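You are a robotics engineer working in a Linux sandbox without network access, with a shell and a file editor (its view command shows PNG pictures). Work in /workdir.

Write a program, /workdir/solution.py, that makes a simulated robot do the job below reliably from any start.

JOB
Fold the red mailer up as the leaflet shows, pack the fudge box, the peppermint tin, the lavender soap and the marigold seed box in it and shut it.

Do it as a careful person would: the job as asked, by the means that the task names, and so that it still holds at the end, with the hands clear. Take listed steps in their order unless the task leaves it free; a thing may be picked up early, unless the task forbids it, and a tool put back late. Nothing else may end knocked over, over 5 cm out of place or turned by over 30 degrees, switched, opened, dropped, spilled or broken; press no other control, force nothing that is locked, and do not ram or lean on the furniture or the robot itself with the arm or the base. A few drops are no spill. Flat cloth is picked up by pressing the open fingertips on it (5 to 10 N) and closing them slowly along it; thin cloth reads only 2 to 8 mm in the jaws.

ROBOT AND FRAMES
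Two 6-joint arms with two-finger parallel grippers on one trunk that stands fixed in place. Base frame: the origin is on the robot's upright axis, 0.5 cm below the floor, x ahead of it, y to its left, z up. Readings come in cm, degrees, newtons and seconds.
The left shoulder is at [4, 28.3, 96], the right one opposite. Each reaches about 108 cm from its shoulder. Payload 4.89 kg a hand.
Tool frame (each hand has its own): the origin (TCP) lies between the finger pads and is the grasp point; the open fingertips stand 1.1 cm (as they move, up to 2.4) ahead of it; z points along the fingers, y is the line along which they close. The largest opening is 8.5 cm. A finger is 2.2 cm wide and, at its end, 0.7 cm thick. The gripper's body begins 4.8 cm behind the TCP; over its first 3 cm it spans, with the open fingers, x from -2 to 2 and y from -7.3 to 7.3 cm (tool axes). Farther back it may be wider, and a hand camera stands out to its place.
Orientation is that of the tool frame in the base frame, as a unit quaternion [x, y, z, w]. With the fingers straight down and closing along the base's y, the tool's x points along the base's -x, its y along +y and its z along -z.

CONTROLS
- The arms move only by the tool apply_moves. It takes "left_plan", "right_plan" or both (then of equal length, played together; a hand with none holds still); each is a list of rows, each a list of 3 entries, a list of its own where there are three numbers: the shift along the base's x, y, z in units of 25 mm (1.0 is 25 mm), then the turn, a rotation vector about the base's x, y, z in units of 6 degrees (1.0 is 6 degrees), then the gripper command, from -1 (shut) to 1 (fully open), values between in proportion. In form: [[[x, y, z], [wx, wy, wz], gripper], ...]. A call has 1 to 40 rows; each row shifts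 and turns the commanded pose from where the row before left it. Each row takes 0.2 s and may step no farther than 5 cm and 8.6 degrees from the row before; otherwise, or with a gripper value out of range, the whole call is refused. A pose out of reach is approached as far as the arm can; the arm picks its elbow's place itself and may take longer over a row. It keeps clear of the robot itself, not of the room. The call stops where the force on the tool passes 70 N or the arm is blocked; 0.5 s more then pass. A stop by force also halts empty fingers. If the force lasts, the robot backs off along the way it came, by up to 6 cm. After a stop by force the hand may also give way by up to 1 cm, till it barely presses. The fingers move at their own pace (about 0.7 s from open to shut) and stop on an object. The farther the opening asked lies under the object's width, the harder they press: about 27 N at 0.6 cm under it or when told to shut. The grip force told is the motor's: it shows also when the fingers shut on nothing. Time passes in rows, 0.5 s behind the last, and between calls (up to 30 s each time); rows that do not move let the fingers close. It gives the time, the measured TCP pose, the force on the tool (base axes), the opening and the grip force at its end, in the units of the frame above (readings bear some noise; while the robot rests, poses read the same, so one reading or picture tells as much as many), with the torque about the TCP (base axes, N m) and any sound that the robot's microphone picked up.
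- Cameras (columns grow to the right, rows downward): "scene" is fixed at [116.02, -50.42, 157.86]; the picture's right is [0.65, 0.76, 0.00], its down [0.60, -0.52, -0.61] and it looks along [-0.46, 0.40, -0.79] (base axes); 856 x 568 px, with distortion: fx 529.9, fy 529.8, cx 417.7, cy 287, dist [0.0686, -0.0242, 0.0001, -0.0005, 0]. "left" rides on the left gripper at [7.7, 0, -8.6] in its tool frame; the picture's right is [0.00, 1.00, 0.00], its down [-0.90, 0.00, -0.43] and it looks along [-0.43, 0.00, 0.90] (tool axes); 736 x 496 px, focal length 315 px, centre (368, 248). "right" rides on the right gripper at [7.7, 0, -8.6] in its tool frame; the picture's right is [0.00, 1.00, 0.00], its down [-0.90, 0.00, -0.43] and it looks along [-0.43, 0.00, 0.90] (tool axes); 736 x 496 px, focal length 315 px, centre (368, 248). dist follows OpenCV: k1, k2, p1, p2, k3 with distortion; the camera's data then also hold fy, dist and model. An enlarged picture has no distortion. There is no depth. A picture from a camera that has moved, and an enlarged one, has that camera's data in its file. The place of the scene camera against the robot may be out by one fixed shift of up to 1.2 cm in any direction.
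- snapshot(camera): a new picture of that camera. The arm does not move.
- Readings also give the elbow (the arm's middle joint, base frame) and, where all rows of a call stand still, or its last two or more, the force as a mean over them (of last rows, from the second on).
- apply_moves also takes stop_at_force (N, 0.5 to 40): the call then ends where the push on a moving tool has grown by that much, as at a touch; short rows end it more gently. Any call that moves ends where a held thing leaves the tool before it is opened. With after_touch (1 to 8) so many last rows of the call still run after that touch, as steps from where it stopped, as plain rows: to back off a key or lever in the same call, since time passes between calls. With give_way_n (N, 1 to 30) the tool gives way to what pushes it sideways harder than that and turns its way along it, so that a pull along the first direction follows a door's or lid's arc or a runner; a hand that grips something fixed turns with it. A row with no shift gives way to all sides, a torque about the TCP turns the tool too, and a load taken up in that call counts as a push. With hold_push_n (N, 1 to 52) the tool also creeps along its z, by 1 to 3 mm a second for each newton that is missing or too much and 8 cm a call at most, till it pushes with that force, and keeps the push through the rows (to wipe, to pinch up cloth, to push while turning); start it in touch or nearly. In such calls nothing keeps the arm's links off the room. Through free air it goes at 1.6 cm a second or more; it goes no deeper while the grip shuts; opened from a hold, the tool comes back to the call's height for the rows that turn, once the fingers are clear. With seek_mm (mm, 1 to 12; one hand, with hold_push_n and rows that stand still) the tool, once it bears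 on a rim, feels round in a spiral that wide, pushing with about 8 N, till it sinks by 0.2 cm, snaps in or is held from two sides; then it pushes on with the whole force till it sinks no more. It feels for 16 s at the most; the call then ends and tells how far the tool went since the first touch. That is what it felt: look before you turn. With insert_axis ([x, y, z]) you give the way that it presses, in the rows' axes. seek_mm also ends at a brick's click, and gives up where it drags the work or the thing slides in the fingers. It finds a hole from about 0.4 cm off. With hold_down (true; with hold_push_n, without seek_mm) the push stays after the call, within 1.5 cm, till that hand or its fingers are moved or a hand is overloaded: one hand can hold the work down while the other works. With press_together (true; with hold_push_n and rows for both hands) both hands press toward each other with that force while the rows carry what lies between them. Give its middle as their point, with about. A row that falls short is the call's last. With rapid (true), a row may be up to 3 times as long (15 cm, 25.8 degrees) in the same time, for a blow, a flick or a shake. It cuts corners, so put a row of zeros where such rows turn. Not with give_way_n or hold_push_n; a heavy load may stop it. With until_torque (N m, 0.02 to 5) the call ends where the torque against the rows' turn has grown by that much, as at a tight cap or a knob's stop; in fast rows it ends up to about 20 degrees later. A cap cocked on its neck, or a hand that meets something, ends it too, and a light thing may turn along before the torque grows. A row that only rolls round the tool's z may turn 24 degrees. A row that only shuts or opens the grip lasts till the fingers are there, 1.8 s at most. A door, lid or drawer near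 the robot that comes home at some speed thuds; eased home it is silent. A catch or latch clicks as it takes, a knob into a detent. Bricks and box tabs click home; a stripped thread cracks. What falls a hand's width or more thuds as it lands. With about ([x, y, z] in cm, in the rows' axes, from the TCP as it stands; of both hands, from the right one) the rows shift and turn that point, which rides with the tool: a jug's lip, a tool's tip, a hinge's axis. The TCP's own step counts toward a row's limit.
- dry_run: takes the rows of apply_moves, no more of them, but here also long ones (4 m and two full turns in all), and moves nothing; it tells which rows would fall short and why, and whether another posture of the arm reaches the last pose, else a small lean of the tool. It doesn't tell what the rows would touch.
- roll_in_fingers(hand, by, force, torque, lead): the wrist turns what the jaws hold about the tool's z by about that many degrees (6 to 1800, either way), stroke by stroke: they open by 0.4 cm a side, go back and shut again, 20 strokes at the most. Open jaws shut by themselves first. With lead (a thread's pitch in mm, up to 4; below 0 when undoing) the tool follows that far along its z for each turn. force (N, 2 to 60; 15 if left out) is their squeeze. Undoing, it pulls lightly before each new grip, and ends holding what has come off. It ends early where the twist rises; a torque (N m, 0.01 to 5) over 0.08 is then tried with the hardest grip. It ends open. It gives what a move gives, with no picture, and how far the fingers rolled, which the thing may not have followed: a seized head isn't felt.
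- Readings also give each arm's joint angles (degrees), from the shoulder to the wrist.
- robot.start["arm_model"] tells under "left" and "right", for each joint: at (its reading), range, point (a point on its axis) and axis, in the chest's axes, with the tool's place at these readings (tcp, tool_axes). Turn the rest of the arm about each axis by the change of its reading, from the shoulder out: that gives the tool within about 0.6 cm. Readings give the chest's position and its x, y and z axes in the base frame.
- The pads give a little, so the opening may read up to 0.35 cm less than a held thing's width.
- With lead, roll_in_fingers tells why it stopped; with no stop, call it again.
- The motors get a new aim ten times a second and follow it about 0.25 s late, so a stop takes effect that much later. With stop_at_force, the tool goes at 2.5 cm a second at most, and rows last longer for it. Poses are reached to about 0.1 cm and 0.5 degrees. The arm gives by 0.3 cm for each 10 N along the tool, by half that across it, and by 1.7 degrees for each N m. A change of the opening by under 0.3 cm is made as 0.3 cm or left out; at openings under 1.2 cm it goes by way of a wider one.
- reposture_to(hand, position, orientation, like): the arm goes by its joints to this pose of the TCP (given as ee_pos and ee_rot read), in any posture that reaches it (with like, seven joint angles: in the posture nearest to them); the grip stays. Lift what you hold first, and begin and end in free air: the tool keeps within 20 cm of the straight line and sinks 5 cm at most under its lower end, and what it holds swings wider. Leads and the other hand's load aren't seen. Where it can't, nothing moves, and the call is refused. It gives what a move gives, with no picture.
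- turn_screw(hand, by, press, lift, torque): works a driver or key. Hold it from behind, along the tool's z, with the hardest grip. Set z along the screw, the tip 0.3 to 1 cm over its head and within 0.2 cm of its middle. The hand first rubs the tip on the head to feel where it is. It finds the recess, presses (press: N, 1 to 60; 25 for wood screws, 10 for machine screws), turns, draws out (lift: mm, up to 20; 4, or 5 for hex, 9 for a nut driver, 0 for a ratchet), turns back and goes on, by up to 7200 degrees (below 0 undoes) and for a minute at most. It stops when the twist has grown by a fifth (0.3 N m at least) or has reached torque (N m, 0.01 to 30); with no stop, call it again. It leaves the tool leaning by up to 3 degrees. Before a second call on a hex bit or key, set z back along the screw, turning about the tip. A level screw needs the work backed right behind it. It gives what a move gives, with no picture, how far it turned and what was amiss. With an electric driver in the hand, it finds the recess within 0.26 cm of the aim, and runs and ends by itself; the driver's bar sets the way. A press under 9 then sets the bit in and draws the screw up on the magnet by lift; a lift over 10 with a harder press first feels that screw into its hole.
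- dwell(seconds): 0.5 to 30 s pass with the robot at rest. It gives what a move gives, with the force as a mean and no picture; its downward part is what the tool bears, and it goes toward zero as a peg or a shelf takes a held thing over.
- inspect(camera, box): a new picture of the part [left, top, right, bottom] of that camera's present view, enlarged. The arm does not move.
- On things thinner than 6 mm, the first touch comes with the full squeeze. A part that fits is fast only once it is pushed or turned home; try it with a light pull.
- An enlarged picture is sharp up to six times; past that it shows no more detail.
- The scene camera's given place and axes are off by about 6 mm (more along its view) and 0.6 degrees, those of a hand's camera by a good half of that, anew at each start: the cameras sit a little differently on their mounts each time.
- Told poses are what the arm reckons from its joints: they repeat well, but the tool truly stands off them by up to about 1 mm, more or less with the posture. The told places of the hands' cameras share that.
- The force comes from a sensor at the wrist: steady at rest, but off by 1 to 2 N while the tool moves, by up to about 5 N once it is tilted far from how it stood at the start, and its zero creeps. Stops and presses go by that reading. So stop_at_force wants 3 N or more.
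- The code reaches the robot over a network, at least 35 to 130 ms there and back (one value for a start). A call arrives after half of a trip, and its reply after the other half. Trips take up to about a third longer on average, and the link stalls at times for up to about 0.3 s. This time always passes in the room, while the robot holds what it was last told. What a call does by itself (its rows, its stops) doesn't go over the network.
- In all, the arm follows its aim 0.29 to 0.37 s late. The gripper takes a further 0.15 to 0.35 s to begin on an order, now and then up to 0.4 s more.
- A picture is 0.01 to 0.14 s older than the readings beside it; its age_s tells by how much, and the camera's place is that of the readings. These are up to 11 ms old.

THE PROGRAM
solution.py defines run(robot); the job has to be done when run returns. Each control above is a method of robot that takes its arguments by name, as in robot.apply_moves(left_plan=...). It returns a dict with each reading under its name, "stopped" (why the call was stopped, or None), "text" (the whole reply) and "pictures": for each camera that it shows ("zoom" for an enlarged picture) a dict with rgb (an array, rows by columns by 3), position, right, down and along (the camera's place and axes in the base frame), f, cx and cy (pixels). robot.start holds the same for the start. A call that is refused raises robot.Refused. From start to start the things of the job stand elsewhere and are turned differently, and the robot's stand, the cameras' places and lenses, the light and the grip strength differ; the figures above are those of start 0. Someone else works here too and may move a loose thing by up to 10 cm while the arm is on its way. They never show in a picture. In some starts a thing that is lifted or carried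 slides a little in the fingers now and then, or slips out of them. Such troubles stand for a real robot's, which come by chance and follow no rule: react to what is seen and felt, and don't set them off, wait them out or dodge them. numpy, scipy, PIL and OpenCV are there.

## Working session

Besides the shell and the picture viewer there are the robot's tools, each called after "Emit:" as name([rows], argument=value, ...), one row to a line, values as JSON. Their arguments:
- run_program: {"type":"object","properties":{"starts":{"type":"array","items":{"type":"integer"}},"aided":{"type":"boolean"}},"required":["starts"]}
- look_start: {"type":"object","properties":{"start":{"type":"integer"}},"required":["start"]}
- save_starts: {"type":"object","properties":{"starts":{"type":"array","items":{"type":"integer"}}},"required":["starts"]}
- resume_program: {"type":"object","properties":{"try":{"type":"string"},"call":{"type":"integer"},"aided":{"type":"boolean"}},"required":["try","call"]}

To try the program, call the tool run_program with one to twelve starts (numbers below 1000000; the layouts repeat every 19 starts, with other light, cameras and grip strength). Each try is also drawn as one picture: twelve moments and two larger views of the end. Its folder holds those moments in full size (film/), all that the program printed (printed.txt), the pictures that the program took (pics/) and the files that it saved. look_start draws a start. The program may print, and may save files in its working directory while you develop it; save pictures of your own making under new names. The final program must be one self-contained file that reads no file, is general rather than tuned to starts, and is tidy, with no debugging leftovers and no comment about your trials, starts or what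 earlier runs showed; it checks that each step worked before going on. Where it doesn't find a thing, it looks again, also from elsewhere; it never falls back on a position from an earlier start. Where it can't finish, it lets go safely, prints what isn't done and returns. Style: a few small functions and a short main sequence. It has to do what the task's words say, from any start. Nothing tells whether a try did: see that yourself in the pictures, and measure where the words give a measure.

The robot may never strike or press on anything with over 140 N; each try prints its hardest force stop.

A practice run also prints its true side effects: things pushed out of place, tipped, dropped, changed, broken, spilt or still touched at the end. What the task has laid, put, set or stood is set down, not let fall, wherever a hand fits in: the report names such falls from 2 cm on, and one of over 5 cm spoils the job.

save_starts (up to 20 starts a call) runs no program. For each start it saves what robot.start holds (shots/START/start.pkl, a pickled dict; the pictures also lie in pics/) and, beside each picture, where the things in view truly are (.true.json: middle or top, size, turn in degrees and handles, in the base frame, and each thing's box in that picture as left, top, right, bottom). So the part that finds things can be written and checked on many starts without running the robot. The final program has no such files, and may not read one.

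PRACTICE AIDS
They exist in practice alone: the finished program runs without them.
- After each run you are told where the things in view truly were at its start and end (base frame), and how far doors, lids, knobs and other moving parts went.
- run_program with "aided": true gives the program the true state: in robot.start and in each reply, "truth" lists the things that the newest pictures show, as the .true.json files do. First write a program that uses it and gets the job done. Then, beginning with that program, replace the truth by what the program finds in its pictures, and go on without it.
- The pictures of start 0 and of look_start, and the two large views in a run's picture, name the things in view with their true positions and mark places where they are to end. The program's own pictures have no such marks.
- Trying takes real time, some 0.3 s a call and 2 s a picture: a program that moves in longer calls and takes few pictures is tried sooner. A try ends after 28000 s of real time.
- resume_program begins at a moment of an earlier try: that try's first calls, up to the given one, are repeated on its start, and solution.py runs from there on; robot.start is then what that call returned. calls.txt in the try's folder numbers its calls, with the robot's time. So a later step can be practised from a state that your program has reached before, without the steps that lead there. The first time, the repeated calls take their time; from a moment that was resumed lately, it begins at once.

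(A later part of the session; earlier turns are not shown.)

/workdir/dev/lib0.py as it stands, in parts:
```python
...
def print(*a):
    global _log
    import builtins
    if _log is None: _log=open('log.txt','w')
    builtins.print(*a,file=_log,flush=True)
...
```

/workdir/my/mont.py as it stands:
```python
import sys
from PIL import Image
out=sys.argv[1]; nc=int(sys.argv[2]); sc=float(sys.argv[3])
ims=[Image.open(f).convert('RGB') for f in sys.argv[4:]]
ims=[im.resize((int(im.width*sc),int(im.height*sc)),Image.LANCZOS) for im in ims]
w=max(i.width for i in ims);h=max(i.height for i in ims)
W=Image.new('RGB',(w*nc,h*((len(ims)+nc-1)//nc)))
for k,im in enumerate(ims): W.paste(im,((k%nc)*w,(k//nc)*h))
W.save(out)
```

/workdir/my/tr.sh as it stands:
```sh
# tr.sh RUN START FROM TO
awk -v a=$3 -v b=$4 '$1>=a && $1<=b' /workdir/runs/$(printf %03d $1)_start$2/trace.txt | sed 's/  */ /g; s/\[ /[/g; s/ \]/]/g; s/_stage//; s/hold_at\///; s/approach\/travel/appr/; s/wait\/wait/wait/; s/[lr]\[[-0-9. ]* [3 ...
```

```bash
cd /workdir; cat src/f_room.py
```

```text
# ---------------------------------------------------------------- the room

WORLD = Frame(vec(0, 0), 0)
CAMERAS = ("scene", "left", "right")


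class Room:
    """The robot, and what it knows of the table and the things on it."""

    def __init__(self, robot):
        self.rig = Rig(robot)
        self.errors = {camera: np.zeros(6) for camera in CAMERAS}
        self.mailer = self.leaflet = self.table = self.work_spot = None
        self.goods = {}
        self.rests = {side: resting_pose(side, robot.start["pictures"]["scene"]["position"]) for side in SIDES}

    def view(self, camera, reply):
        return View(camera, reply["pictures"][camera], self.errors[camera], self.rig.aim)

    def look(self, *cameras):
        return [self.view(camera, self.rig.robot.snapshot(camera=camera)) for camera in cameras or CAMERAS]

    def hand(self, side, frame=None):
        return Hand(self, side, frame or self.mailer)

    def table_gap(self, points):
        """How far inside the table's edge these points lie."""
        return read_pixels(self.table.T + 50, points[None] - vec(MAP_X[0], MAP_Y[0]))[0] - 50

    def leaflet_gap(self, points):
        local, slope = self.leaflet.inward(points), on_leaflet([0], [1])[0]
        return norm(local - np.clip(local[..., :1], -21, 21) * X - np.clip(local @ slope, 0, 30)[..., None] * slope)

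    def strain(self, side, poses, berth=4):
        """For each pose, how near it brings the arm to its limits and to the leaflet."""
        centres, radii, spare = arm_balls(side, poses)
        if self.leaflet is None:
            return shortfall(spare - 5)
        gap = (self.leaflet_gap(centres) - radii).min(-1)
        return shortfall(spare - 5) + shortfall(gap - berth) + 10 * shortfall(gap - 2.5)

    def crowding(self, side, poses, skip=None):
        """For each pose, how near it brings the arm and its load to the other arm and the things."""
        centres, radii, _ = arm_balls(side, poses)
        cost = shortfall(arm_gap({side: poses, -side: self.rig.aim[-side]}) - 3)
        if self.mailer:
            things = [self.mailer] + [good for name, good in self.goods.items() if name != skip]
            tree = cKDTree(np.vstack([thing.cloud() for thing in things]))
            heights = centres[..., 2] - self.mailer.origin[2]
            gaps = np.minimum(tree.query(centres, distance_upper_bound=9)[0], heights + 1.5)
            cost += shortfall(gaps - radii - 2).sum(-1)
            if self.rig.load:
                cost += 3 * shortfall(tree.query(poses.p)[0] - 6.5) + shortfall(self.table_gap(poses.p) - 5) / 10
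        return cost


def unwound(side, pose):
    """A pose as place, lean and the camera's bearing, counted so that the wrist doesn't wind up."""
    back = -pose.R[:, 2]
    lean = heading(bearing(back)) * np.degrees(np.arccos(min(back[2], 1)))
    camera = bearing(rot(np.cross(lean, Z)) @ pose.R[:, 0])
    home = bearing(pose.p - arm_base(side)) + 180 - 12 * side
    return np.r_[pose.p, lean, home + wrap(camera - home)]


def route(room, side, goal):
    """The clearest of several ways through free air to a pose."""
    start, end = unwound(side, room.rig.aim[side]), unwound(side, goal)
    ways, (low, high) = [], sorted([start[2], end[2]])
    heights = [low, high] + [low + rise for rise in (4, 9, 15, 22, 30)]
    for height, detour in product(heights, (0 * X, 15 * X, -15 * X, 15 * Y, -15 * Y)):
        first, last = start.copy(), end.copy()
        first[2], last[2] = np.maximum([start[2], end[2]], height)
        stops = [start, first, (first + last) / 2 + np.r_[detour, 0, 0, 0, 0], last, end]
        way = [Pose(q[:3], tool(heading(q[6]), q[3:6]), room.rig.aim[side].w if b is first else goal.w)
               for a, b in zip(stops, stops[1:])
               for q in np.linspace(a, b, 1 + int(np.ceil(max(norm((b - a)[:3]) / 3, norm((b - a)[3:]) / 7))))[1:]]
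        ways.append(way + [goal])

    def cost(way):
        poses = stacked(way)
        return len(way) + ((room.strain(side, poses, berth=5.5) + room.crowding(side, poses)) ** 2).sum()

    return min(ways, key=cost)


class Hand:
    """One hand, with its poses given in some frame."""

    def __init__(self, room, side, frame):
        self.room, self.rig, self.side, self.frame = room, room.rig, side, frame

    @property
    def aim(self):
        return self.frame.local(self.rig.aim[self.side])

    @property
    def measured(self):
        return self.frame.local(self.rig.measured(self.side))

    @property
    def lag(self):
        return self.measured.p - self.aim.p

    @property
    def force(self):
        return self.rig.read(self.side, "ft_force") @ self.frame.axes

    @property
    def grip(self):
        return self.rig.read(self.side, "grasp_force")

    def holds(self, force=0.5):
        """Whether the jaws press with more than this force; a faint reading is taken several times."""
        readings = [self.grip]
        while len(readings) < 4 and abs(readings[0] - force) < 0.8:
            self.wait(0.5)
            readings.append(self.grip)
        return np.mean(readings) > force

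    def go(self, *path, **options):
        return self.rig.move({self.side: [self.frame.world(pose) for pose in path]}, **options)

    def travel(self, goal):
        """Go through free air, where the hand's true pose also puts right any drift of its aim."""
        self.rig.move({self.side: route(self.room, self.side, self.frame.world(goal))})
        self.wait(0.5)
        self.rig.aim[self.side] = self.rig.measured(self.side).opened(goal.w)

    def approach(self, goal):
        """Travel to a pose near the mailer and, unless the other hand has hold of it, look where it is now."""
        for _ in range(3):
            self.travel(goal)
            if self.rig.aim[-self.side].w < CARD or locate(self.room) < 1.5:
                return
        raise Trouble("the mailer does not stay in its place")

    def wait(self, seconds):
        self.rig.wait(seconds)

    def press(self, pose):
        """Hold the card down at this pose, by the give of the arm."""
        self.approach(pose.raised(4))
        self.go(pose.raised(1.2))
        self.go(pose.raised(-1.3), step=0.7)

    def release(self):
        pose = self.aim
        self.go(pose.raised(1), pose.raised(4).opened(pose.w + 0.6), step=0.8)

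    def expect(self, layers, patience=2):
        """Check that, within so many seconds, the jaws close on these layers of card."""
        for _ in range(patience):
            if abs(self.measured.w - layers * CARD - 0.05) < 0.25:
                return
            self.wait(1)
        raise Trouble(f"the jaws read {self.measured.w} cm on {layers} layers of card")

    def pinch(self, pose):
        """Take the front wall or a finished side wall between the pads."""
        layers, opening = (1, 6) if abs(pose.p[0]) < 7 else (3, 3.5)
        self.approach(pose.backed(6).opened(opening))
        self.go(pose.opened(opening), step=2)
        self.go(pose)
        self.expect(layers)
        self.room.mailer.angles["front"] = 90

    def unpinch(self):
        pose = self.aim.opened(3.5)
        self.go(pose)
        self.go(pose.backed(5))

    def bear(self, pose):
        """Bear down on a wall till it has given way to this pose, and stay there while its crease sets."""
        for _ in range(20):
            way = pose.p - self.measured.p
            self.go(pose.shifted(way * min(1, 2 / norm(way) - 1)), step=0.2)
            self.wait(1)
            if self.measured.p[2] < pose.p[2] + 0.1:
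                break
        self.wait(2)


def lookout(side, x, y, camera, lean):
    """A pose high over the table."""
    return Pose(vec(x, -side * y, 114), tool(heading(-side * camera), lean * heading(-side * camera)), OPEN)


def resting_pose(side, eye):
    """The lookout for an idle hand that hides the least of the table from the scene camera."""
    rays = grid(range(35, 100, 4), range(-30, 25, 4), [75]) - eye
    return min((lookout(side, *at) for at in ((52, 44, 105, 15), (38, 46, 120, 15), (60, 56, 95, 20))),
               key=lambda pose: round(hides(side, pose, eye, rays).mean(), 1))


def rest(room, *sides):
    """Send hands to their resting poses, the higher one first."""
    for side in sorted(sides or SIDES, key=lambda side: -room.rig.aim[side].p[2]):
        if norm(room.rig.aim[side].p - room.rests[side].p) > 1:
            room.hand(side, WORLD).travel(room.rests[side])


def look_around(room):
    """Pictures from one pair of lookouts after another."""
    rest(room)
    yield room.look()
    for at in ((68, 24, 160, 0), (42, 52, 205, 0), (38, 20, 180, -10)):
        for side in SIDES:
            room.hand(side, WORLD).travel(lookout(side, *at))
        yield room.look()
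```

```bash
cd /workdir; sh my/tr.sh 100 272 621 668 | grep -vE 'squeeze_lightly/wait' | cut -c1-120 | awk 'NR<8 || /g[0-9]/'; echo; cut -c1-200 runs/100_start272/log.txt | sed -n '7,24p;51,56p'; ls runs/100_start272; cat runs/100_start272/printed.txt
```

```text
622 look_closely/travel l[-33.3 -2.5 12.6] F[1 0 0] w8.49 e[1 -1 0] 0 
623 travel/wait l[-33.3 -2.5 12.6] F[1 0 0] w8.49 e[1 -1 0] 0 
625 pick_up/travel l[-32.6 -3.8 7.] F[1 0 0] w8.49 e[1 -1 0] 0 
626 travel/wait l[-32.6 -3.8 7.] F[0 0 0] w8.49 e[1 -1 0] 0 
627 pack/pick_up l[-32.6 -3.8 2.9] F[1 0 -1] w6.67 e[1 -1 0] 0 
628 pick_up/squeeze_lightly l[-32.6 -3.8 2.9] F[1 0 -1] w4.8 e[1 -1 0] 0 
630 pick_up/squeeze_lightly l[-32.6 -3.8 2.9] F[1 0 0] w6.67 e[1 -1 0] 0 
649 pick_up/squeeze_lightly l[-32.6 -3.8 2.9] F[1 0 -1] w4.12 g2 e[1 -1 0] 0 
652 pick_up/squeeze_lightly l[-32.6 -3.8 2.9] F[1 0 -1] w4.09 g1 e[1 -1 0] 0 
654 holds/wait l[-32.6 -3.8 2.9] F[1 0 0] w4.09 g2 e[1 -1 0] 0 
655 holds/wait l[-32.6 -3.8 2.9] F[1 0 -1] w4.09 g2 e[1 -1 0] 0 
656 holds/wait l[-32.6 -3.8 2.9] F[1 0 -1] w4.09 g1 e[1 -1 0] 0 
658 pick_up/squeeze_lightly l[-32.6 -3.8 2.9] F[1 1 -1] w4.12 g1 e[1 -1 0] 0 
660 holds/wait l[-32.6 -3.8 2.9] F[1 0 -1] w4.12 g1 e[1 -1 0] 0 
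661 holds/wait l[-32.6 -3.8 2.9] F[1 1 -1] w4.12 g1 e[1 -1 0] 0 
662 holds/wait l[-32.6 -3.8 2.9] F[0 0 0] w4.12 g1 e[1 -1 0] 0 
663 pack/pick_up l[-32.6 -3.9 4.4] F[1 0 -1] w4.12 g1 e[1 -1 0] 0 
664 holds/wait l[-32.6 -3.8 4.4] F[1 0 -1] w4.12 g1 e[1 -1 0] 0 
665 holds/wait l[-32.6 -3.8 4.4] F[1 0 -1] w4.12 g1 e[1 -1 0] 0 
666 holds/wait l[-32.6 -3.8 4.4] F[1 0 -1] w4.12 g1 e[1 -1 0] 0 
667 pack/travel l[-2.8 -9.3 11.5] F[0 -1 -1] w4.12 g1 e[1 -1 0] 0 
668 travel/wait l[-2.8 -9.3 11.5] F[1 -1 -1] w4.12 g1 e[1 -1 0] 0 

#1 the front wall call 17 t=35
  place 12 [61.9 -3.1] -48
  place 14 [63.9 -7.1] -102
  place 13 [57.9 -3.1] -60
  place 12 [61.9 -3.1] -48
  sight p7 fudge True [45.5  1.4] 78 e[3. 0.] -2 ds[-0.5 -0.1 -0.2] tilt0
  loc 83 p10 push_blank 0.2 n285 e[0 2 0] -1 
  loc 89 p13 push_blank/push_along 1.2 n257 e[0 1 0] -0 
  loc 93 p16 push_blank/push_along 1.0 n274 e[0 2 0] 1 
  loc 97 p19 push_blank/push_along 5.0 n278 e[0 2 0] -0 
  place 3 [65.1 -6.3] -45
  sight p20 marig True [94.3 12.9] 14 e[1. 3.] -1 ds[-0.3 -0.  -0. ] tilt0
  loc 182 p27 calibrate 0.0 n765 e[0 2 0] -0 
  loc 188 p31 press 0.0 n596 e[0 0 0] -0 
  loc 195 p34 fold_front/get_under/pry 0.1 n415 e[0 0 0] -0 
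  loc 214 p37 measure 0.3 n837 e[1 0 0] -0 fw=91 lfe=-63 rfe=-33
  meas 214 p37 front:93 | 
#2 the back wall call 214 t=374
#6 raising the left side call 357 t=666
  place 2 [57.9 -1.4] -51
  sight p71 marig True [42.2 22.9] 152 e[1. 0.] -0 ds[-0.2  0.  -0. ] tilt0
  loc 430 p74 hold_at/pinch 0.1 n322 e[ 0 -2  0] 0 rbe=81
  loc 454 p77 measure 0.2 n242 e[ 2 -1  0] -0 lbe=89 low=87
  meas 454 p77 outer:48 | 
calls.txt
film
film.png
log.txt
meas_214.pkl
meas_237.pkl
meas_262.pkl
meas_268.pkl
meas_298.pkl
meas_328.pkl
meas_357.pkl
meas_454.pkl
meas_569.pkl
meas_594.pkl
meas_621.pkl
meas_867.pkl
pics
printed.txt
solution.py
state_1.pkl
state_10.pkl
state_11.pkl
state_12.pkl
state_13.pkl
state_14.pkl
state_15.pkl
state_16.pkl
state_2.pkl
state_3.pkl
state_4.pkl
state_5.pkl
state_6.pkl
state_7.pkl
state_8.pkl
state_9.pkl
trace.txt
```

```bash
cd /workdir; sh my/tr.sh 100 272 75 182 | grep -vE 'wait |squeeze_lightly' | cut -c1-150; echo; sh my/tr.sh 100 272 357 432 | grep -vE 'wait |squeeze_lightly' | cut -c1-150; sed -n '50,70p' runs/100_start272/calls.txt | cut -c1-200
```

```text
75 rest/travel e[1 1 0] -1 
77 push_blank/travel r[15.3 7.6 5.6] F[1 0 0] w0.0 g23 e[1 1 0] -1 
79 push_blank/travel l[-15.8 -7.8 5.4] F[0 0 0] w0.0 g24 r[15.3 7.5 5.7] F[1 0 0] w0.0 g24 e[1 1 0] -1 
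84 push_along/follow l[-15.7 -7.9 2.4] F[-2 0 7] w0.0 g24 r[15.3 7.3 2.6] F[0 -1 4] w0.0 g23 e[0 2 0] -1 
85 push_along/follow l[-15.1 -7.2 2.3] F[-2 -1 2] w0.0 g24 r[14.7 6.7 2.6] F[2 2 2] w0.0 g23 e[0 2 0] -1 
86 push_along/follow l[-17.6 -7.9 2.4] F[0 -1 3] w0.0 g23 r[14.6 0.9 2.6] F[3 5 5] w0.0 g23 e[-12 -26 0] -13 
90 push_along/follow l[-18.6 -6.6 2.4] F[1 -2 2] w0.0 g24 r[13.4 3.6 2.7] F[5 4 7] w0.0 g19 e[-18 -13 0] -7 
94 push_along/follow l[-21.8 -3.1 2.4] F[2 -1 2] w0.0 g24 r[10.5 5.7 2.7] F[4 0 9] w0.0 g19 e[-13 10 0] -6 
98 push_along/follow l[-20.5 -6.6 2.6] F[0 0 0] w0.0 g23 r[11.5 6.6 2.7] F[-1 -1 4] w0.0 g20 e[0 2 0] -0 
99 push_blank/push_along l[-20.5 -6.6 8.6] F[0 0 0] w0.0 g23 r[11.5 6.6 8.6] F[1 0 0] w0.0 g23 e[0 2 0] -0 
100 rest/travel l[-20.5 -6.6 8.6] F[0 0 0] w0.0 g23 e[0 2 0] -0 
102 look_closely/travel l[5.6 32.1 12.6] F[0 -1 0] w8.49 e[0 2 0] -0 
105 pick_up/travel l[6.7 33.6 6.9] F[0 -1 0] w8.49 e[0 2 0] -0 
107 move_aside/pick_up l[6.7 33.6 2.9] F[0 -1 0] w6.79 e[0 2 0] -0 
149 move_aside/pick_up l[6.7 33.6 4.4] F[1 -1 0] w4.15 g1 e[0 2 0] -0 
153 set_down/travel l[-37.8 4.1 4.5] F[1 0 0] w4.15 g1 e[0 2 0] -0 
155 move_aside/set_down l[-37.8 4.2 2.9] F[1 0 -1] w4.12 g1 e[0 2 0] -0 
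159 move_aside/set_down l[-37.8 4.2 2.9] F[1 0 0] w5.12 e[0 2 0] -0 
160 move_aside/set_down l[-37.8 4.2 5.9] F[1 -1 -1] w5.12 e[0 2 0] -0 
161 move_aside/set_down l[-37.8 4.3 6.4] F[2 0 0] w5.12 e[0 2 0] -0 
162 rest/travel e[0 2 0] -0 
164 calibrate/travel r[-8.9 -2.4 19.4] F[1 1 0] w0.0 g23 e[0 2 0] -0 
167 calibrate/travel r[6. -6.2 19.3] F[1 0 -1] w0.0 g24 e[0 2 0] -0 
170 rest/travel e[0 2 0] -0 
172 calibrate/travel l[-7.2 9.1 19.6] F[0 0 0] w0.0 g21 e[0 2 0] -0 
175 calibrate/travel l[-5.5 -6.3 19.4] F[0 0 -1] w0.0 g22 e[0 2 0] -0 
178 rest/travel e[0 2 0] -0 

358 look_closely/travel l[-30.9 -0.7 12.6] F[1 0 -1] w8.53 e[1 -1 0] -0 
361 pick_up/travel l[-29.1 0.1 6.9] F[1 0 -1] w8.53 e[1 -1 0] -0 
363 move_aside/pick_up l[-29.1 0.1 2.9] F[1 0 -1] w6.85 e[1 -1 0] -0 
417 move_aside/pick_up l[-29.1 0. 4.3] F[1 0 -1] w4.12 g3 e[1 -1 0] -0 
418 set_down/travel l[-21.8 -18.8 4.4] F[1 0 -1] w4.12 g2 e[1 -1 0] -0 
420 move_aside/set_down l[-21.7 -18.8 2.8] F[1 0 -1] w4.12 g2 e[1 -1 0] -0 
421 move_aside/set_down l[-21.7 -18.8 2.9] F[1 0 -1] w5.12 e[1 -1 0] -0 
422 move_aside/set_down l[-21.7 -18.8 5.9] F[1 0 -1] w5.12 e[1 -1 0] -0 
423 move_aside/set_down l[-21.8 -18.8 6.4] F[1 0 -1] w5.12 e[1 -1 0] -0 
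424 rest/travel e[1 -1 0] -0 
426 pinch/appr r[5.9 -5.7 11.8] F[0 0 0] w6.01 e[1 -1 0] -0 rbe=81
431 raise/pinch r[4.7 -5.7 6.] F[0 -1 0] w6.01 e[0 -2 0] 0 
432 raise/pinch r[4.7 -5.7 6.] F[0 0 0] w0.28 g24 e[0 0 0] 0 
50 96.1 s apply_moves
51 97.7 s apply_moves
52 99.3 s dwell
53 100.8 s apply_moves
54 102.4 s apply_moves
55 104.0 s dwell
56 105.6 s apply_moves
57 107.2 s apply_moves
58 108.9 s dwell
59 110.5 s apply_moves
60 111.9 s apply_moves
61 113.5 s dwell
62 115.0 s apply_moves
63 116.4 s apply_moves
64 118.0 s dwell
65 119.2 s dwell
66 120.3 s dwell
67 121.4 s dwell
68 122.6 s apply_moves
69 125.7 s apply_moves
70 126.8 s dwell
```

```bash
cd /workdir; cat src/b_rig.py | sed -n '1,400p' | grep -n "class Rig" ; sed -n '/class Rig/,$p' src/b_rig.py
```

```text
1:class Rig:
class Rig:
    """Moves both arms and keeps the poses they were last told."""

    def __init__(self, robot):
        self.robot, self.reading, self.clicks, self.load = robot, robot.start, 0, None
        self.aim = {side: self.measured(side) for side in SIDES}

    def read(self, side, what):
        return np.array(self.reading[f"{NAME[side]}_{what}"], float)

    def measured(self, side):
        return Pose(self.read(side, "ee_pos"), Rotation.from_quat(self.read(side, "ee_rot")).as_matrix(),
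                    min(OPEN, float(self.read(side, "gripper_width"))))

    def take(self, reply):
        self.reading = reply
        self.clicks += sum(line.count("click") for line in reply["text"].splitlines() if line.startswith("heard"))
        if reply["stopped"]:
            self.stay()

    def stay(self):
        """After a stop, both arms go on from where they are."""
        self.aim = {side: self.measured(side).opened(self.aim[side].w) for side in SIDES}

    def wait(self, seconds):
        self.take(self.robot.dwell(seconds=seconds))

    def arrived(self, side):
        """Whether a hand is where it was told, but for the give of its arm."""
        return norm(self.measured(side).p - self.aim[side].p) < 2.5 + norm(self.read(side, "ft_force")) / 30

    def row(self, side, pose):
        last, self.aim[side] = self.aim[side], pose
        twist = Rotation.from_matrix(pose.R @ last.R.T).as_rotvec(degrees=True)
        return [((pose.p - last.p) / 2.5).tolist(), (twist / 6).tolist(), float(np.clip(2 * pose.w / OPEN - 1, -1, 1))]

    def move(self, paths, step=3.5, turn=8, **options):
        """Move the hands along their paths together; tells whether a touch or a lost load ended the move."""
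        todo = {side: subdivide(self.aim[side], paths.get(side, [self.aim[side]]), step, turn) for side in SIDES}
        moving = list(paths)
        while count := max(map(len, todo.values())):
            todo = {side: poses + poses[-1:] * (count - len(poses)) for side, poses in todo.items()}
            plans = {f"{NAME[side]}_plan": [self.row(side, pose) for pose in todo[side][:40]] for side in moving}
            self.take(self.robot.apply_moves(**plans, **options))
            stop = self.reading["stopped"]
            if not stop and all(map(self.arrived, moving)):
                todo = {side: poses[40:] for side, poses in todo.items()}
                continue
            self.stay()
            slipped = stop and "left the tool" in stop
            if slipped and not self.load:
                # A card that slides out between the pads ends a call too; both hands then go on as planned.
                done, moving = min(int(re.search(r"row (\d+)", stop)[1]), count - 1), SIDES
                todo = {side: subdivide(self.aim[side], [poses[done]], min(step, 0.7), turn) + poses[done + 1:]
                        for side, poses in todo.items()}
            elif slipped or stop and "stop_at_force" in options:
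                return True
            else:
                raise Trouble(f"an arm was held up: {stop or 'out of reach'}")
        return False
```

```bash
cd /workdir; cat > solution.py <<'E'
def run(robot):
    r = robot.snapshot(camera="scene")
    for t in r.get("truth", []):
        if "fudge" in str(t.get("name", "")): print({k: v for k, v in t.items() if k != 'box'})
E
```

```text
(no output)
```

Emit:
resume_program(try="100_start272", call=75, aided=true)

```text
start 272: the program ran to its end; ended at 139 s after 1 calls; force stops 0; side effects: none; picture: runs/101_start272/film.png
truly, at the start (base frame, cm): red mailer middle [70.0, -5.0, 75.1], turned -19.0 degrees; fudge box middle [45.5, 1.7, 75.9], turned 76.0 degrees; red mailer inside top [70.1, -4.7, 75.2], turned -19.0 degrees; peppermint tin middle [39.9, -15.2, 75.8], turned -154.0 degrees; lavender soap middle [97.3, -1.5, 76.0], turned -21.0 degrees; marigold seed box middle [94.3, 13.2, 75.9], turned 13.0 degrees; mailer leaflet middle [72.7, 34.2, 88.2], turned 4.0 degrees; red mailer left lid wing middle [65.6, 14.9, 75.1], turned to 0.0 degrees (shut 90.0, open 0.0); red mailer left back ear middle [61.9, 6.8, 75.1], turned to 0.0 degrees (shut 90.0, open 0.0); red mailer front wall middle [67.2, -13.3, 75.1], turned to 0.0 degrees (shut 90.0, open 0.0); red mailer left inner wall middle [51.6, 1.2, 75.1], turned to 0.0 degrees (shut 90.0, open 0.0); red mailer left wall top middle [54.8, 0.1, 75.1], turned to 0.0 degrees (shut 90.0, open 0.0); red mailer lid middle [75.6, 11.5, 75.1], turned to -0.0 degrees (shut 90.0, open 0.0); red mailer tuck flap middle [78.2, 19.3, 75.1], turned to -0.0 degrees (shut 90.0, open 0.0); red mailer right front ear middle [78.1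, -16.9, 75.1], turned to -0.0 degrees (shut 90.0, open 0.0); red mailer left outer wall middle [58.1, -1.0, 75.1], turned to -0.0 degrees (shut 90.0, open 0.0)
truly, at the end (base frame, cm): red mailer middle [70.0, -5.0, 75.1], turned -19.0 degrees; fudge box middle [32.1, 17.3, 75.9], turned 65.0 degrees; red mailer inside top [70.1, -4.7, 75.2], turned -19.0 degrees; peppermint tin middle [39.9, -15.2, 75.8], turned -154.0 degrees; lavender soap middle [97.3, -1.5, 76.0], turned -21.0 degrees; marigold seed box middle [94.3, 13.2, 75.9], turned 13.0 degrees; mailer leaflet middle [72.7, 34.2, 88.2], turned 4.0 degrees; black piano key middle [56.6, 59.6, 76.3], turned -84.0 degrees; note d piano key middle [53.5, 64.7, 75.7], turned -84.0 degrees
truly, parts that move: red mailer left lid wing turns from 90 (shut) to 0 (open) degrees: 0 at the start, 0 to 0 on the way, 0 at the end; red mailer left back ear turns from 90 (shut) to 0 (open) degrees: 0 at the start, 0 to 0 on the way, 0 at the end; red mailer front wall turns from 90 (shut) to 0 (open) degrees: 0 at the start, 0 to 0 on the way, 0 at the end; red mailer left inner wall turns from 90 (shut) to 0 (open) degrees: 0 at the start, 0 to 0 on the way, 0 at the end; red mailer left wall top turns from 90 (shut) to 0 (open) degrees: 0 at the start, 0 to 0 on the way, 0 at the end; red mailer lid turns from 90 (shut) to 0 (open) degrees: -0 at the start, -0 to -0 on the way, 0 at the end; red mailer tuck flap turns from 90 (shut) to 0 (open) degrees: -0 at the start, -0 to -0 on the way, -0 at the end; red mailer right front ear turns from 90 (shut) to 0 (open) degrees: -0 at the start, -0 to -0 on the way, -0 at the end
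{'name': 'fudge box', 'centre': [32.1, 17.3, 75.9], 'size': [6.9, 4.2, 2.0], 'yaw': 65.0, 'tilt': 0, 'foot_top_z': [74.9, 76.9]}
```

Emit:
resume_program(try="100_start272", call=621, aided=true)

```text
start 272: the program ran to its end; ended at 1189 s after 1 calls; force stops 0; side effects: none; picture: runs/102_start272/film.png
truly, at the start (base frame, cm): red mailer middle [70.0, -5.0, 75.1], turned -19.0 degrees; fudge box middle [45.5, 1.7, 75.9], turned 76.0 degrees; red mailer inside top [70.1, -4.7, 75.2], turned -19.0 degrees; peppermint tin middle [39.9, -15.2, 75.8], turned -154.0 degrees; lavender soap middle [97.3, -1.5, 76.0], turned -21.0 degrees; marigold seed box middle [94.3, 13.2, 75.9], turned 13.0 degrees; mailer leaflet middle [72.7, 34.2, 88.2], turned 4.0 degrees; red mailer left lid wing middle [65.6, 14.9, 75.1], turned to 0.0 degrees (shut 90.0, open 0.0); red mailer left back ear middle [61.9, 6.8, 75.1], turned to 0.0 degrees (shut 90.0, open 0.0); red mailer front wall middle [67.2, -13.3, 75.1], turned to 0.0 degrees (shut 90.0, open 0.0); red mailer left inner wall middle [51.6, 1.2, 75.1], turned to 0.0 degrees (shut 90.0, open 0.0); red mailer left wall top middle [54.8, 0.1, 75.1], turned to 0.0 degrees (shut 90.0, open 0.0); red mailer lid middle [75.6, 11.5, 75.1], turned to -0.0 degrees (shut 90.0, open 0.0); red mailer tuck flap middle [78.2, 19.3, 75.1], turned to -0.0 degrees (shut 90.0, open 0.0); red mailer right front ear middle [78.1, -16.9, 75.1], turned to -0.0 degrees (shut 90.0, open 0.0); red mailer left outer wall middle [58.1, -1.0, 75.1], turned to -0.0 degrees (shut 90.0, open 0.0)
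truly, at the end (base frame, cm): red mailer middle [60.1, -1.9, 75.1], turned -50.0 degrees; fudge box middle [32.1, 17.3, 75.9], turned 65.0 degrees; red mailer inside top [60.4, -1.7, 75.2], turned -50.0 degrees; peppermint tin middle [39.9, -15.2, 75.8], turned -154.0 degrees; lavender soap middle [97.3, -1.5, 76.0], turned -21.0 degrees; marigold seed box middle [32.0, 5.2, 75.9], turned -55.0 degrees; mailer leaflet middle [72.7, 34.2, 88.2], turned 4.0 degrees; black piano key middle [56.6, 59.6, 76.3], turned -84.0 degrees; note d piano key middle [53.5, 64.7, 75.7], turned -84.0 degrees
truly, parts that move: red mailer left lid wing turns from 90 (shut) to 0 (open) degrees: 0 at the start, 0 to 157 on the way, 88.6 at the end; red mailer left back ear turns from 90 (shut) to 0 (open) degrees: 0 at the start, -56.1 to 146.2 on the way, 89.5 at the end; red mailer front wall turns from 90 (shut) to 0 (open) degrees: 0 at the start, 0 to 156.3 on the way, 89.9 at the end; red mailer left inner wall turns from 90 (shut) to 0 (open) degrees: 0 at the start, 0 to 109.7 on the way, 86.7 at the end; red mailer left wall top turns from 90 (shut) to 0 (open) degrees: 0 at the start, 0 to 98 on the way, 92.6 at the end; red mailer lid turns from 90 (shut) to 0 (open) degrees: -0 at the start, -9.1 to 18 on the way, 3.6 at the end; red mailer tuck flap turns from 90 (shut) to 0 (open) degrees: -0 at the start, -0 to 56.8 on the way, 29 at the end; red mailer right front ear turns from 90 (shut) to 0 (open) degrees: -0 at the start, -62.9 to 160.5 on the way, 89.5 at the end
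{'name': 'fudge box', 'centre': [32.1, 17.3, 75.9], 'size': [6.9, 4.2, 2.0], 'yaw': 65.0, 'tilt': 0, 'foot_top_z': [74.9, 76.9]}
```

Emit:
resume_program(try="100_start272", call=686, aided=true)

```text
start 272: the program ran to its end; ended at 1296 s after 1 calls; force stops 0; side effects: gift fudge was dropped, not set down; fudge box was let fall 6 cm into its place; picture: runs/103_start272/film.png
truly, at the start (base frame, cm): red mailer middle [70.0, -5.0, 75.1], turned -19.0 degrees; fudge box middle [45.5, 1.7, 75.9], turned 76.0 degrees; red mailer inside top [70.1, -4.7, 75.2], turned -19.0 degrees; peppermint tin middle [39.9, -15.2, 75.8], turned -154.0 degrees; lavender soap middle [97.3, -1.5, 76.0], turned -21.0 degrees; marigold seed box middle [94.3, 13.2, 75.9], turned 13.0 degrees; mailer leaflet middle [72.7, 34.2, 88.2], turned 4.0 degrees; red mailer left lid wing middle [65.6, 14.9, 75.1], turned to 0.0 degrees (shut 90.0, open 0.0); red mailer left back ear middle [61.9, 6.8, 75.1], turned to 0.0 degrees (shut 90.0, open 0.0); red mailer front wall middle [67.2, -13.3, 75.1], turned to 0.0 degrees (shut 90.0, open 0.0); red mailer left inner wall middle [51.6, 1.2, 75.1], turned to 0.0 degrees (shut 90.0, open 0.0); red mailer left wall top middle [54.8, 0.1, 75.1], turned to 0.0 degrees (shut 90.0, open 0.0); red mailer lid middle [75.6, 11.5, 75.1], turned to -0.0 degrees (shut 90.0, open 0.0); red mailer tuck flap middle [78.2, 19.3, 75.1], turned to -0.0 degrees (shut 90.0, open 0.0); red mailer right front ear middle [78.1, -16.9, 75.1], turned to -0.0 degrees (shut 90.0, open 0.0); red mailer left outer wall middle [58.1, -1.0, 75.1], turned to -0.0 degrees (shut 90.0, open 0.0)
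truly, at the end (base frame, cm): red mailer middle [60.1, -1.9, 75.1], turned -50.0 degrees; fudge box middle [46.0, -4.6, 75.9], turned 5.0 degrees; red mailer inside top [60.4, -1.7, 75.2], turned -50.0 degrees; peppermint tin middle [39.9, -15.2, 75.8], turned -154.0 degrees; lavender soap middle [97.3, -1.5, 76.0], turned -21.0 degrees; marigold seed box middle [32.0, 5.2, 75.9], turned -55.0 degrees; mailer leaflet middle [72.7, 34.2, 88.2], turned 4.0 degrees
truly, parts that move: red mailer left lid wing turns from 90 (shut) to 0 (open) degrees: 0 at the start, 0 to 88.6 on the way, 88.6 at the end; red mailer left back ear turns from 90 (shut) to 0 (open) degrees: 0 at the start, 0 to 0 on the way, 0 at the end; red mailer front wall turns from 90 (shut) to 0 (open) degrees: 0 at the start, 0 to 90.4 on the way, 90.4 at the end; red mailer left inner wall turns from 90 (shut) to 0 (open) degrees: 0 at the start, 0 to 86.7 on the way, 86.7 at the end; red mailer left wall top turns from 90 (shut) to 0 (open) degrees: 0 at the start, 0 to 92.6 on the way, 92.6 at the end; red mailer lid turns from 90 (shut) to 0 (open) degrees: -0 at the start, -0 to 3.6 on the way, 3.6 at the end; red mailer tuck flap turns from 90 (shut) to 0 (open) degrees: -0 at the start, -0 to 29 on the way, 29 at the end; red mailer right front ear turns from 90 (shut) to 0 (open) degrees: -0 at the start, -0 to -0 on the way, -0 at the end
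{'name': 'fudge box', 'centre': [46.0, -4.6, 75.9], 'size': [6.9, 4.2, 2.0], 'yaw': 5.0, 'tilt': 180, 'foot_top_z': [74.9, 76.9]}
```

```bash
cd /workdir; P=runs/100_start272/pics; ls $P/*.png | sed -n '104,116p'; python3 my/mont.py /tmp/m.png 2 0.8 $(ls $P/*.png | sed -n '105,106p;107p;109p;110p;113p')
```

```text
runs/100_start272/pics/652_right.png
runs/100_start272/pics/665_scene.png
runs/100_start272/pics/666_left.png
runs/100_start272/pics/667_right.png
runs/100_start272/pics/670_left.png
runs/100_start272/pics/716_scene.png
runs/100_start272/pics/717_left.png
runs/100_start272/pics/718_right.png
runs/100_start272/pics/736_right.png
runs/100_start272/pics/741_right.png
runs/100_start272/pics/751_scene.png
runs/100_start272/pics/752_left.png
runs/100_start272/pics/753_right.png
```

View /tmp/m.png

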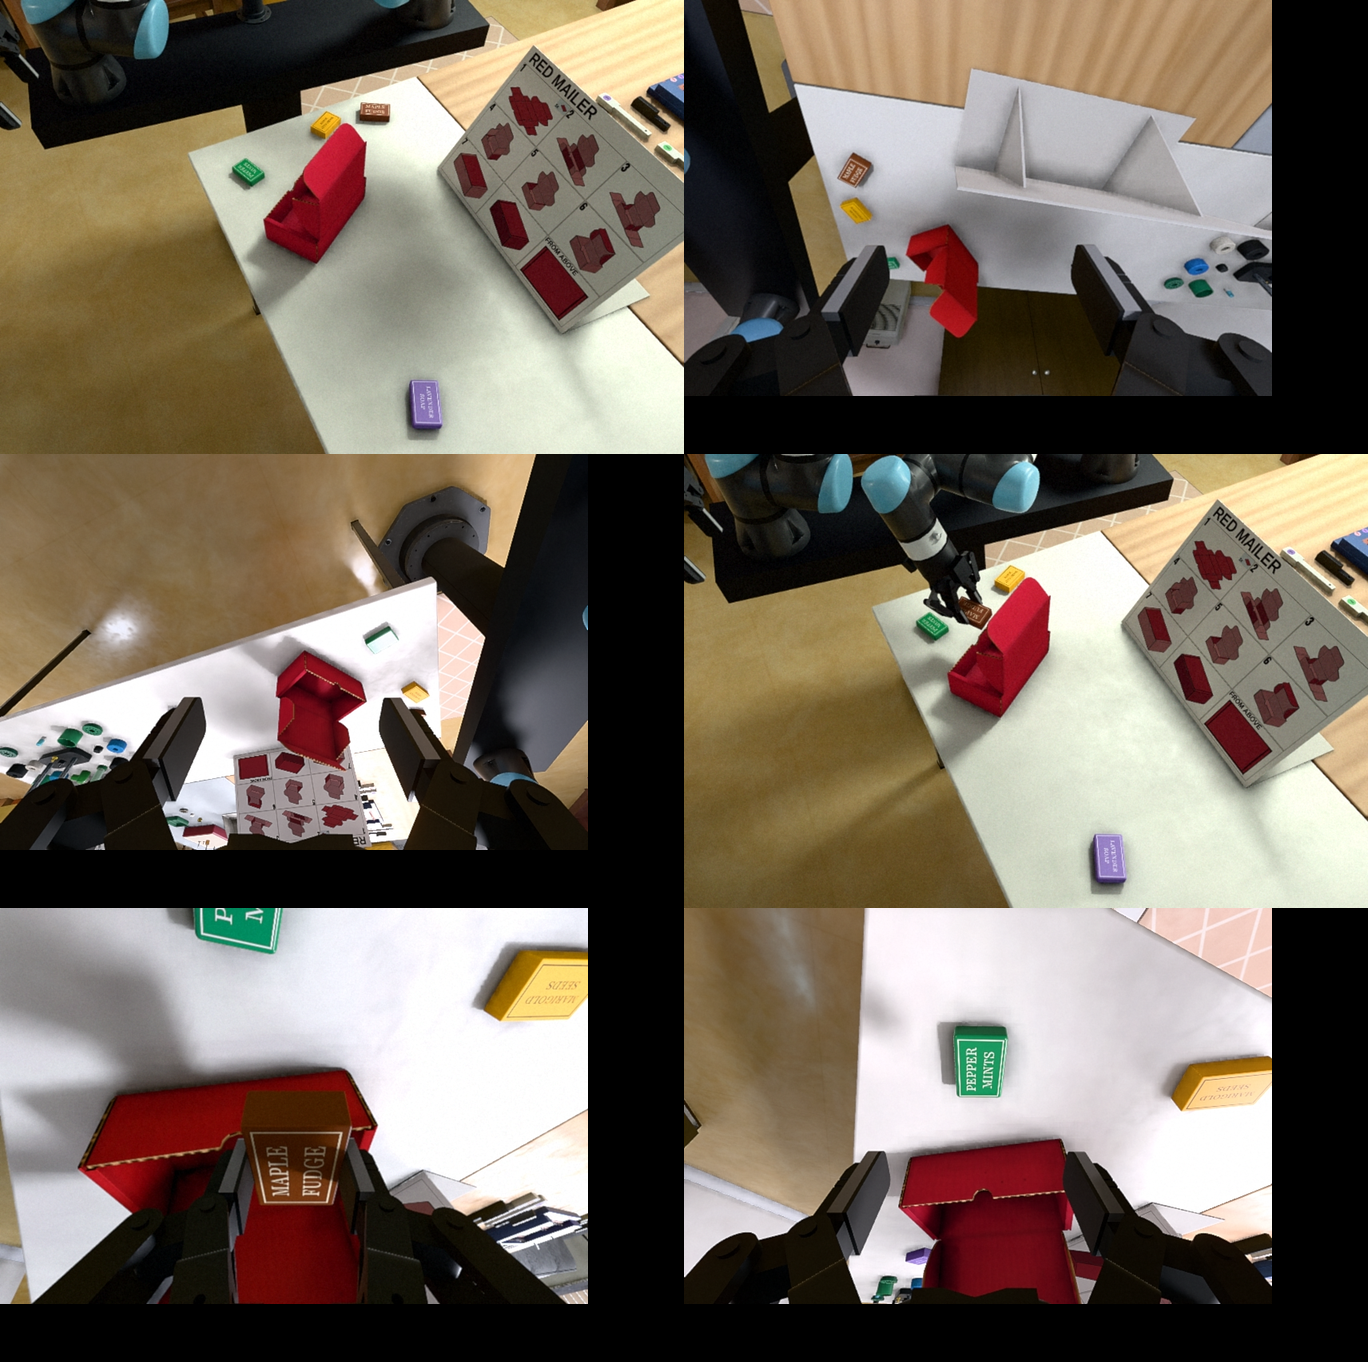

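```bash
cd /workdir; ls -dt runs/* | head -6; ls runs/103_start272 runs/103_start272/film; sed -n '660,690p' runs/100_start272/calls.txt | tr '\n' ';'; echo; tail -32 runs/103_start272/calls.txt | tr '\n' ';'; cat solution.py | head; diff -r src /tmp/src_100 && echo same
```

```text
runs/103_start272
runs/102_start272
runs/101_start272
runs/100_start272
runs/100_start278
runs/100_start275
runs/103_start272:
calls.txt
film
film.png
pics
printed.txt
solution.py

runs/103_start272/film:
00_1188s.png
01_1188s.png
02_1251s.png
03_1251s.png
04_1251s.png
05_1251s.png
06_1296s.png
07_1296s.png
08_1296s.png
09_1296s.png
10_1296s.png
11_1296s.png
660 1253.3 s dwell;661 1254.4 s dwell;662 1255.5 s dwell;663 1256.8 s apply_moves;664 1257.9 s dwell;665 1259.0 s dwell;666 1260.1 s dwell;667 1266.8 s apply_moves;668 1267.9 s dwell;669 1268.0 s snapshot;670 1268.3 s snapshot;671 1268.5 s snapshot;672 1270.2 s dwell;673 1271.3 s dwell;674 1272.5 s dwell;675 1274.3 s apply_moves;676 1275.4 s dwell;677 1276.5 s dwell;678 1277.7 s dwell;679 1278.8 s dwell;680 1287.6 s apply_moves;681 1291.0 s apply_moves;682 1292.5 s apply_moves;683 1293.7 s apply_moves;684 1296.1 s apply_moves;685 1301.5 s apply_moves;686 1302.6 s dwell;687 1307.2 s apply_moves;688 1308.3 s dwell;689 1308.4 s snapshot;690 1313.0 s apply_moves;
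656 1244.1 s dwell;657 1245.7 s apply_moves;658 1247.4 s apply_moves;659 1249.0 s dwell;660 1250.1 s dwell;661 1251.2 s dwell;662 1252.4 s dwell;663 1253.6 s apply_moves;664 1254.7 s dwell;665 1255.9 s dwell;666 1257.0 s dwell;667 1263.6 s apply_moves;668 1264.7 s dwell;669 1264.9 s snapshot;670 1265.1 s snapshot;671 1265.3 s snapshot;672 1267.0 s dwell;673 1268.2 s dwell;674 1269.3 s dwell;675 1271.1 s apply_moves;676 1272.2 s dwell;677 1273.4 s dwell;678 1274.5 s dwell;679 1275.6 s dwell;680 1283.0 s apply_moves;681 1284.2 s apply_moves;682 1285.7 s apply_moves;683 1286.9 s apply_moves;684 1289.3 s apply_moves;685 1294.7 s apply_moves;686 1295.8 s dwell;687 1295.9 s snapshot;def run(robot):
    r = robot.snapshot(camera="scene")
    for t in r.get("truth", []):
        if "fudge" in str(t.get("name", "")): print({k: v for k, v in t.items() if k != 'box'})
same
```

```bash
cd /workdir; sed -n '1,200p' my/dev.py 2>/dev/null | grep -n "trace" ; ls my; awk '$1>=645 && $1<=664' runs/100_start272/trace.txt | cut -c1-200 | head -22
```

```text
a.png
align.py
build.py
crop.py
ed.py
fake.py
geo.py
gset.pkl
gset.py
leaf.py
lg.sh
lint.py
locs.py
model.py
mont.py
off.py
offroom.py
rb.py
rect.py
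res.py
rooms.pkl
rs.py
rt.sh
scenes0.jpg
scenes12.jpg
scenes18.jpg
scenes6.jpg
show.sh
sq.py
sum.sh
sv.py
sw.py
t2.py
tab.py
tm.py
top.py
tp.py
tr.sh
tv.py
util.py
wg.py
wrap.py
645 pack/pick_up/squeeze_lightly l[-32.6  -3.8   2.9] F[1 0 0] w6.67 r[ 27.9 -27.3  39.1] F[-1  1 -1] w8.49 e[ 1 -1  0] 0 
646 pack/pick_up/squeeze_lightly l[-32.6  -3.8   2.9] F[1 0 0] w4.19 r[ 27.9 -27.3  39.1] F[ 0  0 -1] w8.49 e[ 1 -1  0] 0 
647 pack/pick_up/squeeze_lightly/wait/wait l[-32.6  -3.8   2.9] F[ 1  0 -1] w4.19 r[ 27.9 -27.3  39.1] F[-1  0 -1] w8.49 e[ 1 -1  0] 0 
648 pack/pick_up/squeeze_lightly l[-32.6  -3.8   2.9] F[1 0 0] w6.67 r[ 27.9 -27.3  39.1] F[ 0  1 -1] w8.49 e[ 1 -1  0] 0 
649 pack/pick_up/squeeze_lightly l[-32.6  -3.8   2.9] F[ 1  0 -1] w4.12 g2 r[ 27.9 -27.3  39.1] F[ 0  1 -1] w8.49 e[ 1 -1  0] 0 
650 pack/pick_up/squeeze_lightly/wait/wait l[-32.6  -3.8   2.9] F[ 1  0 -1] w4.12 r[ 27.9 -27.3  39.1] F[ 0  1 -1] w8.49 e[ 1 -1  0] 0 
651 pack/pick_up/squeeze_lightly l[-32.6  -3.8   2.9] F[ 1  0 -1] w6.73 r[ 27.9 -27.3  39.1] F[-1  1 -1] w8.49 e[ 1 -1  0] 0 
652 pack/pick_up/squeeze_lightly l[-32.6  -3.8   2.9] F[ 1  0 -1] w4.09 g1 r[ 27.9 -27.3  39.1] F[ 0  1 -1] w8.49 e[ 1 -1  0] 0 
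653 pack/pick_up/squeeze_lightly/wait/wait l[-32.6  -3.8   2.9] F[1 0 0] w4.09 g2 r[ 27.9 -27.3  39.1] F[ 0  1 -1] w8.49 e[ 1 -1  0] 0 
654 pack/pick_up/squeeze_lightly/holds/wait/wait l[-32.6  -3.8   2.9] F[1 0 0] w4.09 g2 r[ 27.9 -27.3  39.1] F[ 0  1 -1] w8.49 e[ 1 -1  0] 0 
655 pack/pick_up/squeeze_lightly/holds/wait/wait l[-32.6  -3.8   2.9] F[ 1  0 -1] w4.09 g2 r[ 27.9 -27.3  39.1] F[ 0  1 -1] w8.49 e[ 1 -1  0] 0 
656 pack/pick_up/squeeze_lightly/holds/wait/wait l[-32.6  -3.8   2.9] F[ 1  0 -1] w4.09 g1 r[ 27.9 -27.3  39.1] F[-1  0 -1] w8.49 e[ 1 -1  0] 0 
657 pack/pick_up/squeeze_lightly l[-32.6  -3.8   2.9] F[1 0 0] w6.67 r[ 27.9 -27.3  39.1] F[-1  1 -1] w8.49 e[ 1 -1  0] 0 
658 pack/pick_up/squeeze_lightly l[-32.6  -3.8   2.9] F[ 1  1 -1] w4.12 g1 r[ 27.9 -27.3  39.1] F[ 0  1 -1] w8.49 e[ 1 -1  0] 0 
659 pack/pick_up/squeeze_lightly/wait/wait l[-32.6  -3.8   2.9] F[1 0 0] w4.12 g1 r[ 27.9 -27.3  39.1] F[ 0  1 -1] w8.49 e[ 1 -1  0] 0 
660 pack/pick_up/squeeze_lightly/holds/wait/wait l[-32.6  -3.8   2.9] F[ 1  0 -1] w4.12 g1 r[ 27.9 -27.3  39.1] F[-1  0 -1] w8.49 e[ 1 -1  0] 0 
661 pack/pick_up/squeeze_lightly/holds/wait/wait l[-32.6  -3.8   2.9] F[ 1  1 -1] w4.12 g1 r[ 27.9 -27.3  39.1] F[0 0 0] w8.49 e[ 1 -1  0] 0 
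662 pack/pick_up/squeeze_lightly/holds/wait/wait l[-32.6  -3.8   2.9] F[0 0 0] w4.12 g1 r[ 27.9 -27.3  39.1] F[ 0  0 -1] w8.49 e[ 1 -1  0] 0 
663 pack/pick_up l[-32.6  -3.9   4.4] F[ 1  0 -1] w4.12 g1 r[ 27.9 -27.3  39.1] F[-1  0 -1] w8.49 e[ 1 -1  0] 0 
664 pack/holds/wait/wait l[-32.6  -3.8   4.4] F[ 1  0 -1] w4.12 g1 r[ 27.9 -27.3  39.1] F[0 1 0] w8.49 e[ 1 -1  0] 0 
```

```bash
cd /workdir; cat my/build.py; cat src/k_main.py
```

```text
"""build.py [final] [upto=K] [resume=RUN:START:K] [extra=FILE]"""
import sys,glob,base64,zlib,pickle
o=dict(a.split('=') if '=' in a else (a,1) for a in sys.argv[1:])
s=''.join(open(f).read() for f in sorted(glob.glob('/workdir/src/[a-z]_*.py')))
if 'extra' in o: s+=open(o['extra']).read()
if 'final' not in o:
    w=open('/workdir/my/wrap.py').read().replace('_UPTO = 99',f"_UPTO = {o.get('upto',99)}")
    if 'resume' in o:
        r,st,k=o['resume'].split(':'); f=glob.glob(f'/workdir/runs/{int(r):03d}_start{st}/state_{k}.pkl')[0]; b=open(f,'rb').read()
        w=w.replace('_RESUME = None',f"_RESUME = _pk.loads(_zl.decompress(_b64.b64decode({base64.b64encode(zlib.compress(b))!r})))")
        print(f.split('/')[3],'call',pickle.loads(b)['n'])
    s+=w
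compile(s,'solution.py','exec'); open('/workdir/solution.py','w').write(s); print(s.count('\n'),'lines')
# ---------------------------------------------------------------- the job

def stages():
    """Title, action and, for each crease that is checked after it, the usual and the least angle."""
    walls = {"back": (87, 60), "front": (87, 57)}
    yield "finding the things", survey, {}
    yield "the front wall", front_stage, {"front": (90, 66)}
    yield "the back wall", back_stage, walls
    for s in (-1, 1):
        ears = {("back ear", s): (84, 57), ("front ear", s): (84, 57)}
        yield f"the {NAME[s]} ears", partial(ear_stage, s=s), {**ears, **walls}
    for s in SIDES:
        yield f"raising the {NAME[s]} side", partial(raise_stage, s=s), {("outer", s): (48, 36)}
    for s in SIDES:
        yield f"locking the {NAME[s]} side", partial(roll_stage, s=s), {}
    for s in SIDES:
        yield f"the {NAME[s]} lid wing", partial(wing_stage, s=s), {("wing", s): (90, 69)}
    yield "the tuck flap", partial(lid_stage, stroke=fold_tuck), {"tuck": (45, 24)}
    for name, s in zip(GOODS, (-1, -1, 1, 1)):
        yield f"packing the {name}", partial(pack, name=name, s=s), {}
    yield "shutting the lid", shut, {"tuck": (90, 0), "lid": (90, 81)}


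def let_go(room):
    """Put back what a hand carries, and take the hands off the mailer."""
    if load := room.rig.load:
        set_down(room, load.good, [load.grasp.raised(1.5), load.grasp])
    for hand in sorted((room.hand(side, WORLD) for side in SIDES), key=lambda hand: hand.grip):
        if hand.aim.p[2] < 105:
            pose = hand.measured.opened(min(OPEN, hand.measured.w + 2))
            hand.go(pose)
            with suppress(Trouble):
                hand.go(pose.backed(6), step=2)
    rest(room)


def carry_out(room, action, folds):
    """Do a stage, and do it again if it did not work; gives what was wrong at the last try, if anything."""
    wrong = None
    for _ in range(4):
        try:
            if wrong:
                let_go(room)
                measure(room, {name: room.mailer.angles.get(name, 0) for name in folds})
            action(room)
            rest(room)
            measure(room, {name: usual for name, (usual, _) in folds.items()})
            if all(room.mailer.angles[name] >= least for name, (_, least) in folds.items()):
                return None
            wrong = "a fold did not stay"
        except (Trouble, room.rig.robot.Refused) as trouble:
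            wrong = trouble
    return wrong


def run(robot):
    room, todo = Room(robot), list(stages())
    for done, (_, action, folds) in enumerate(todo):
        if wrong := carry_out(room, action, folds):
            print(f"Stopped because {wrong}. Not done: {', '.join(title for title, _, _ in todo[done:])}.")
            with suppress(Trouble, robot.Refused):
                let_go(room)
            return
```

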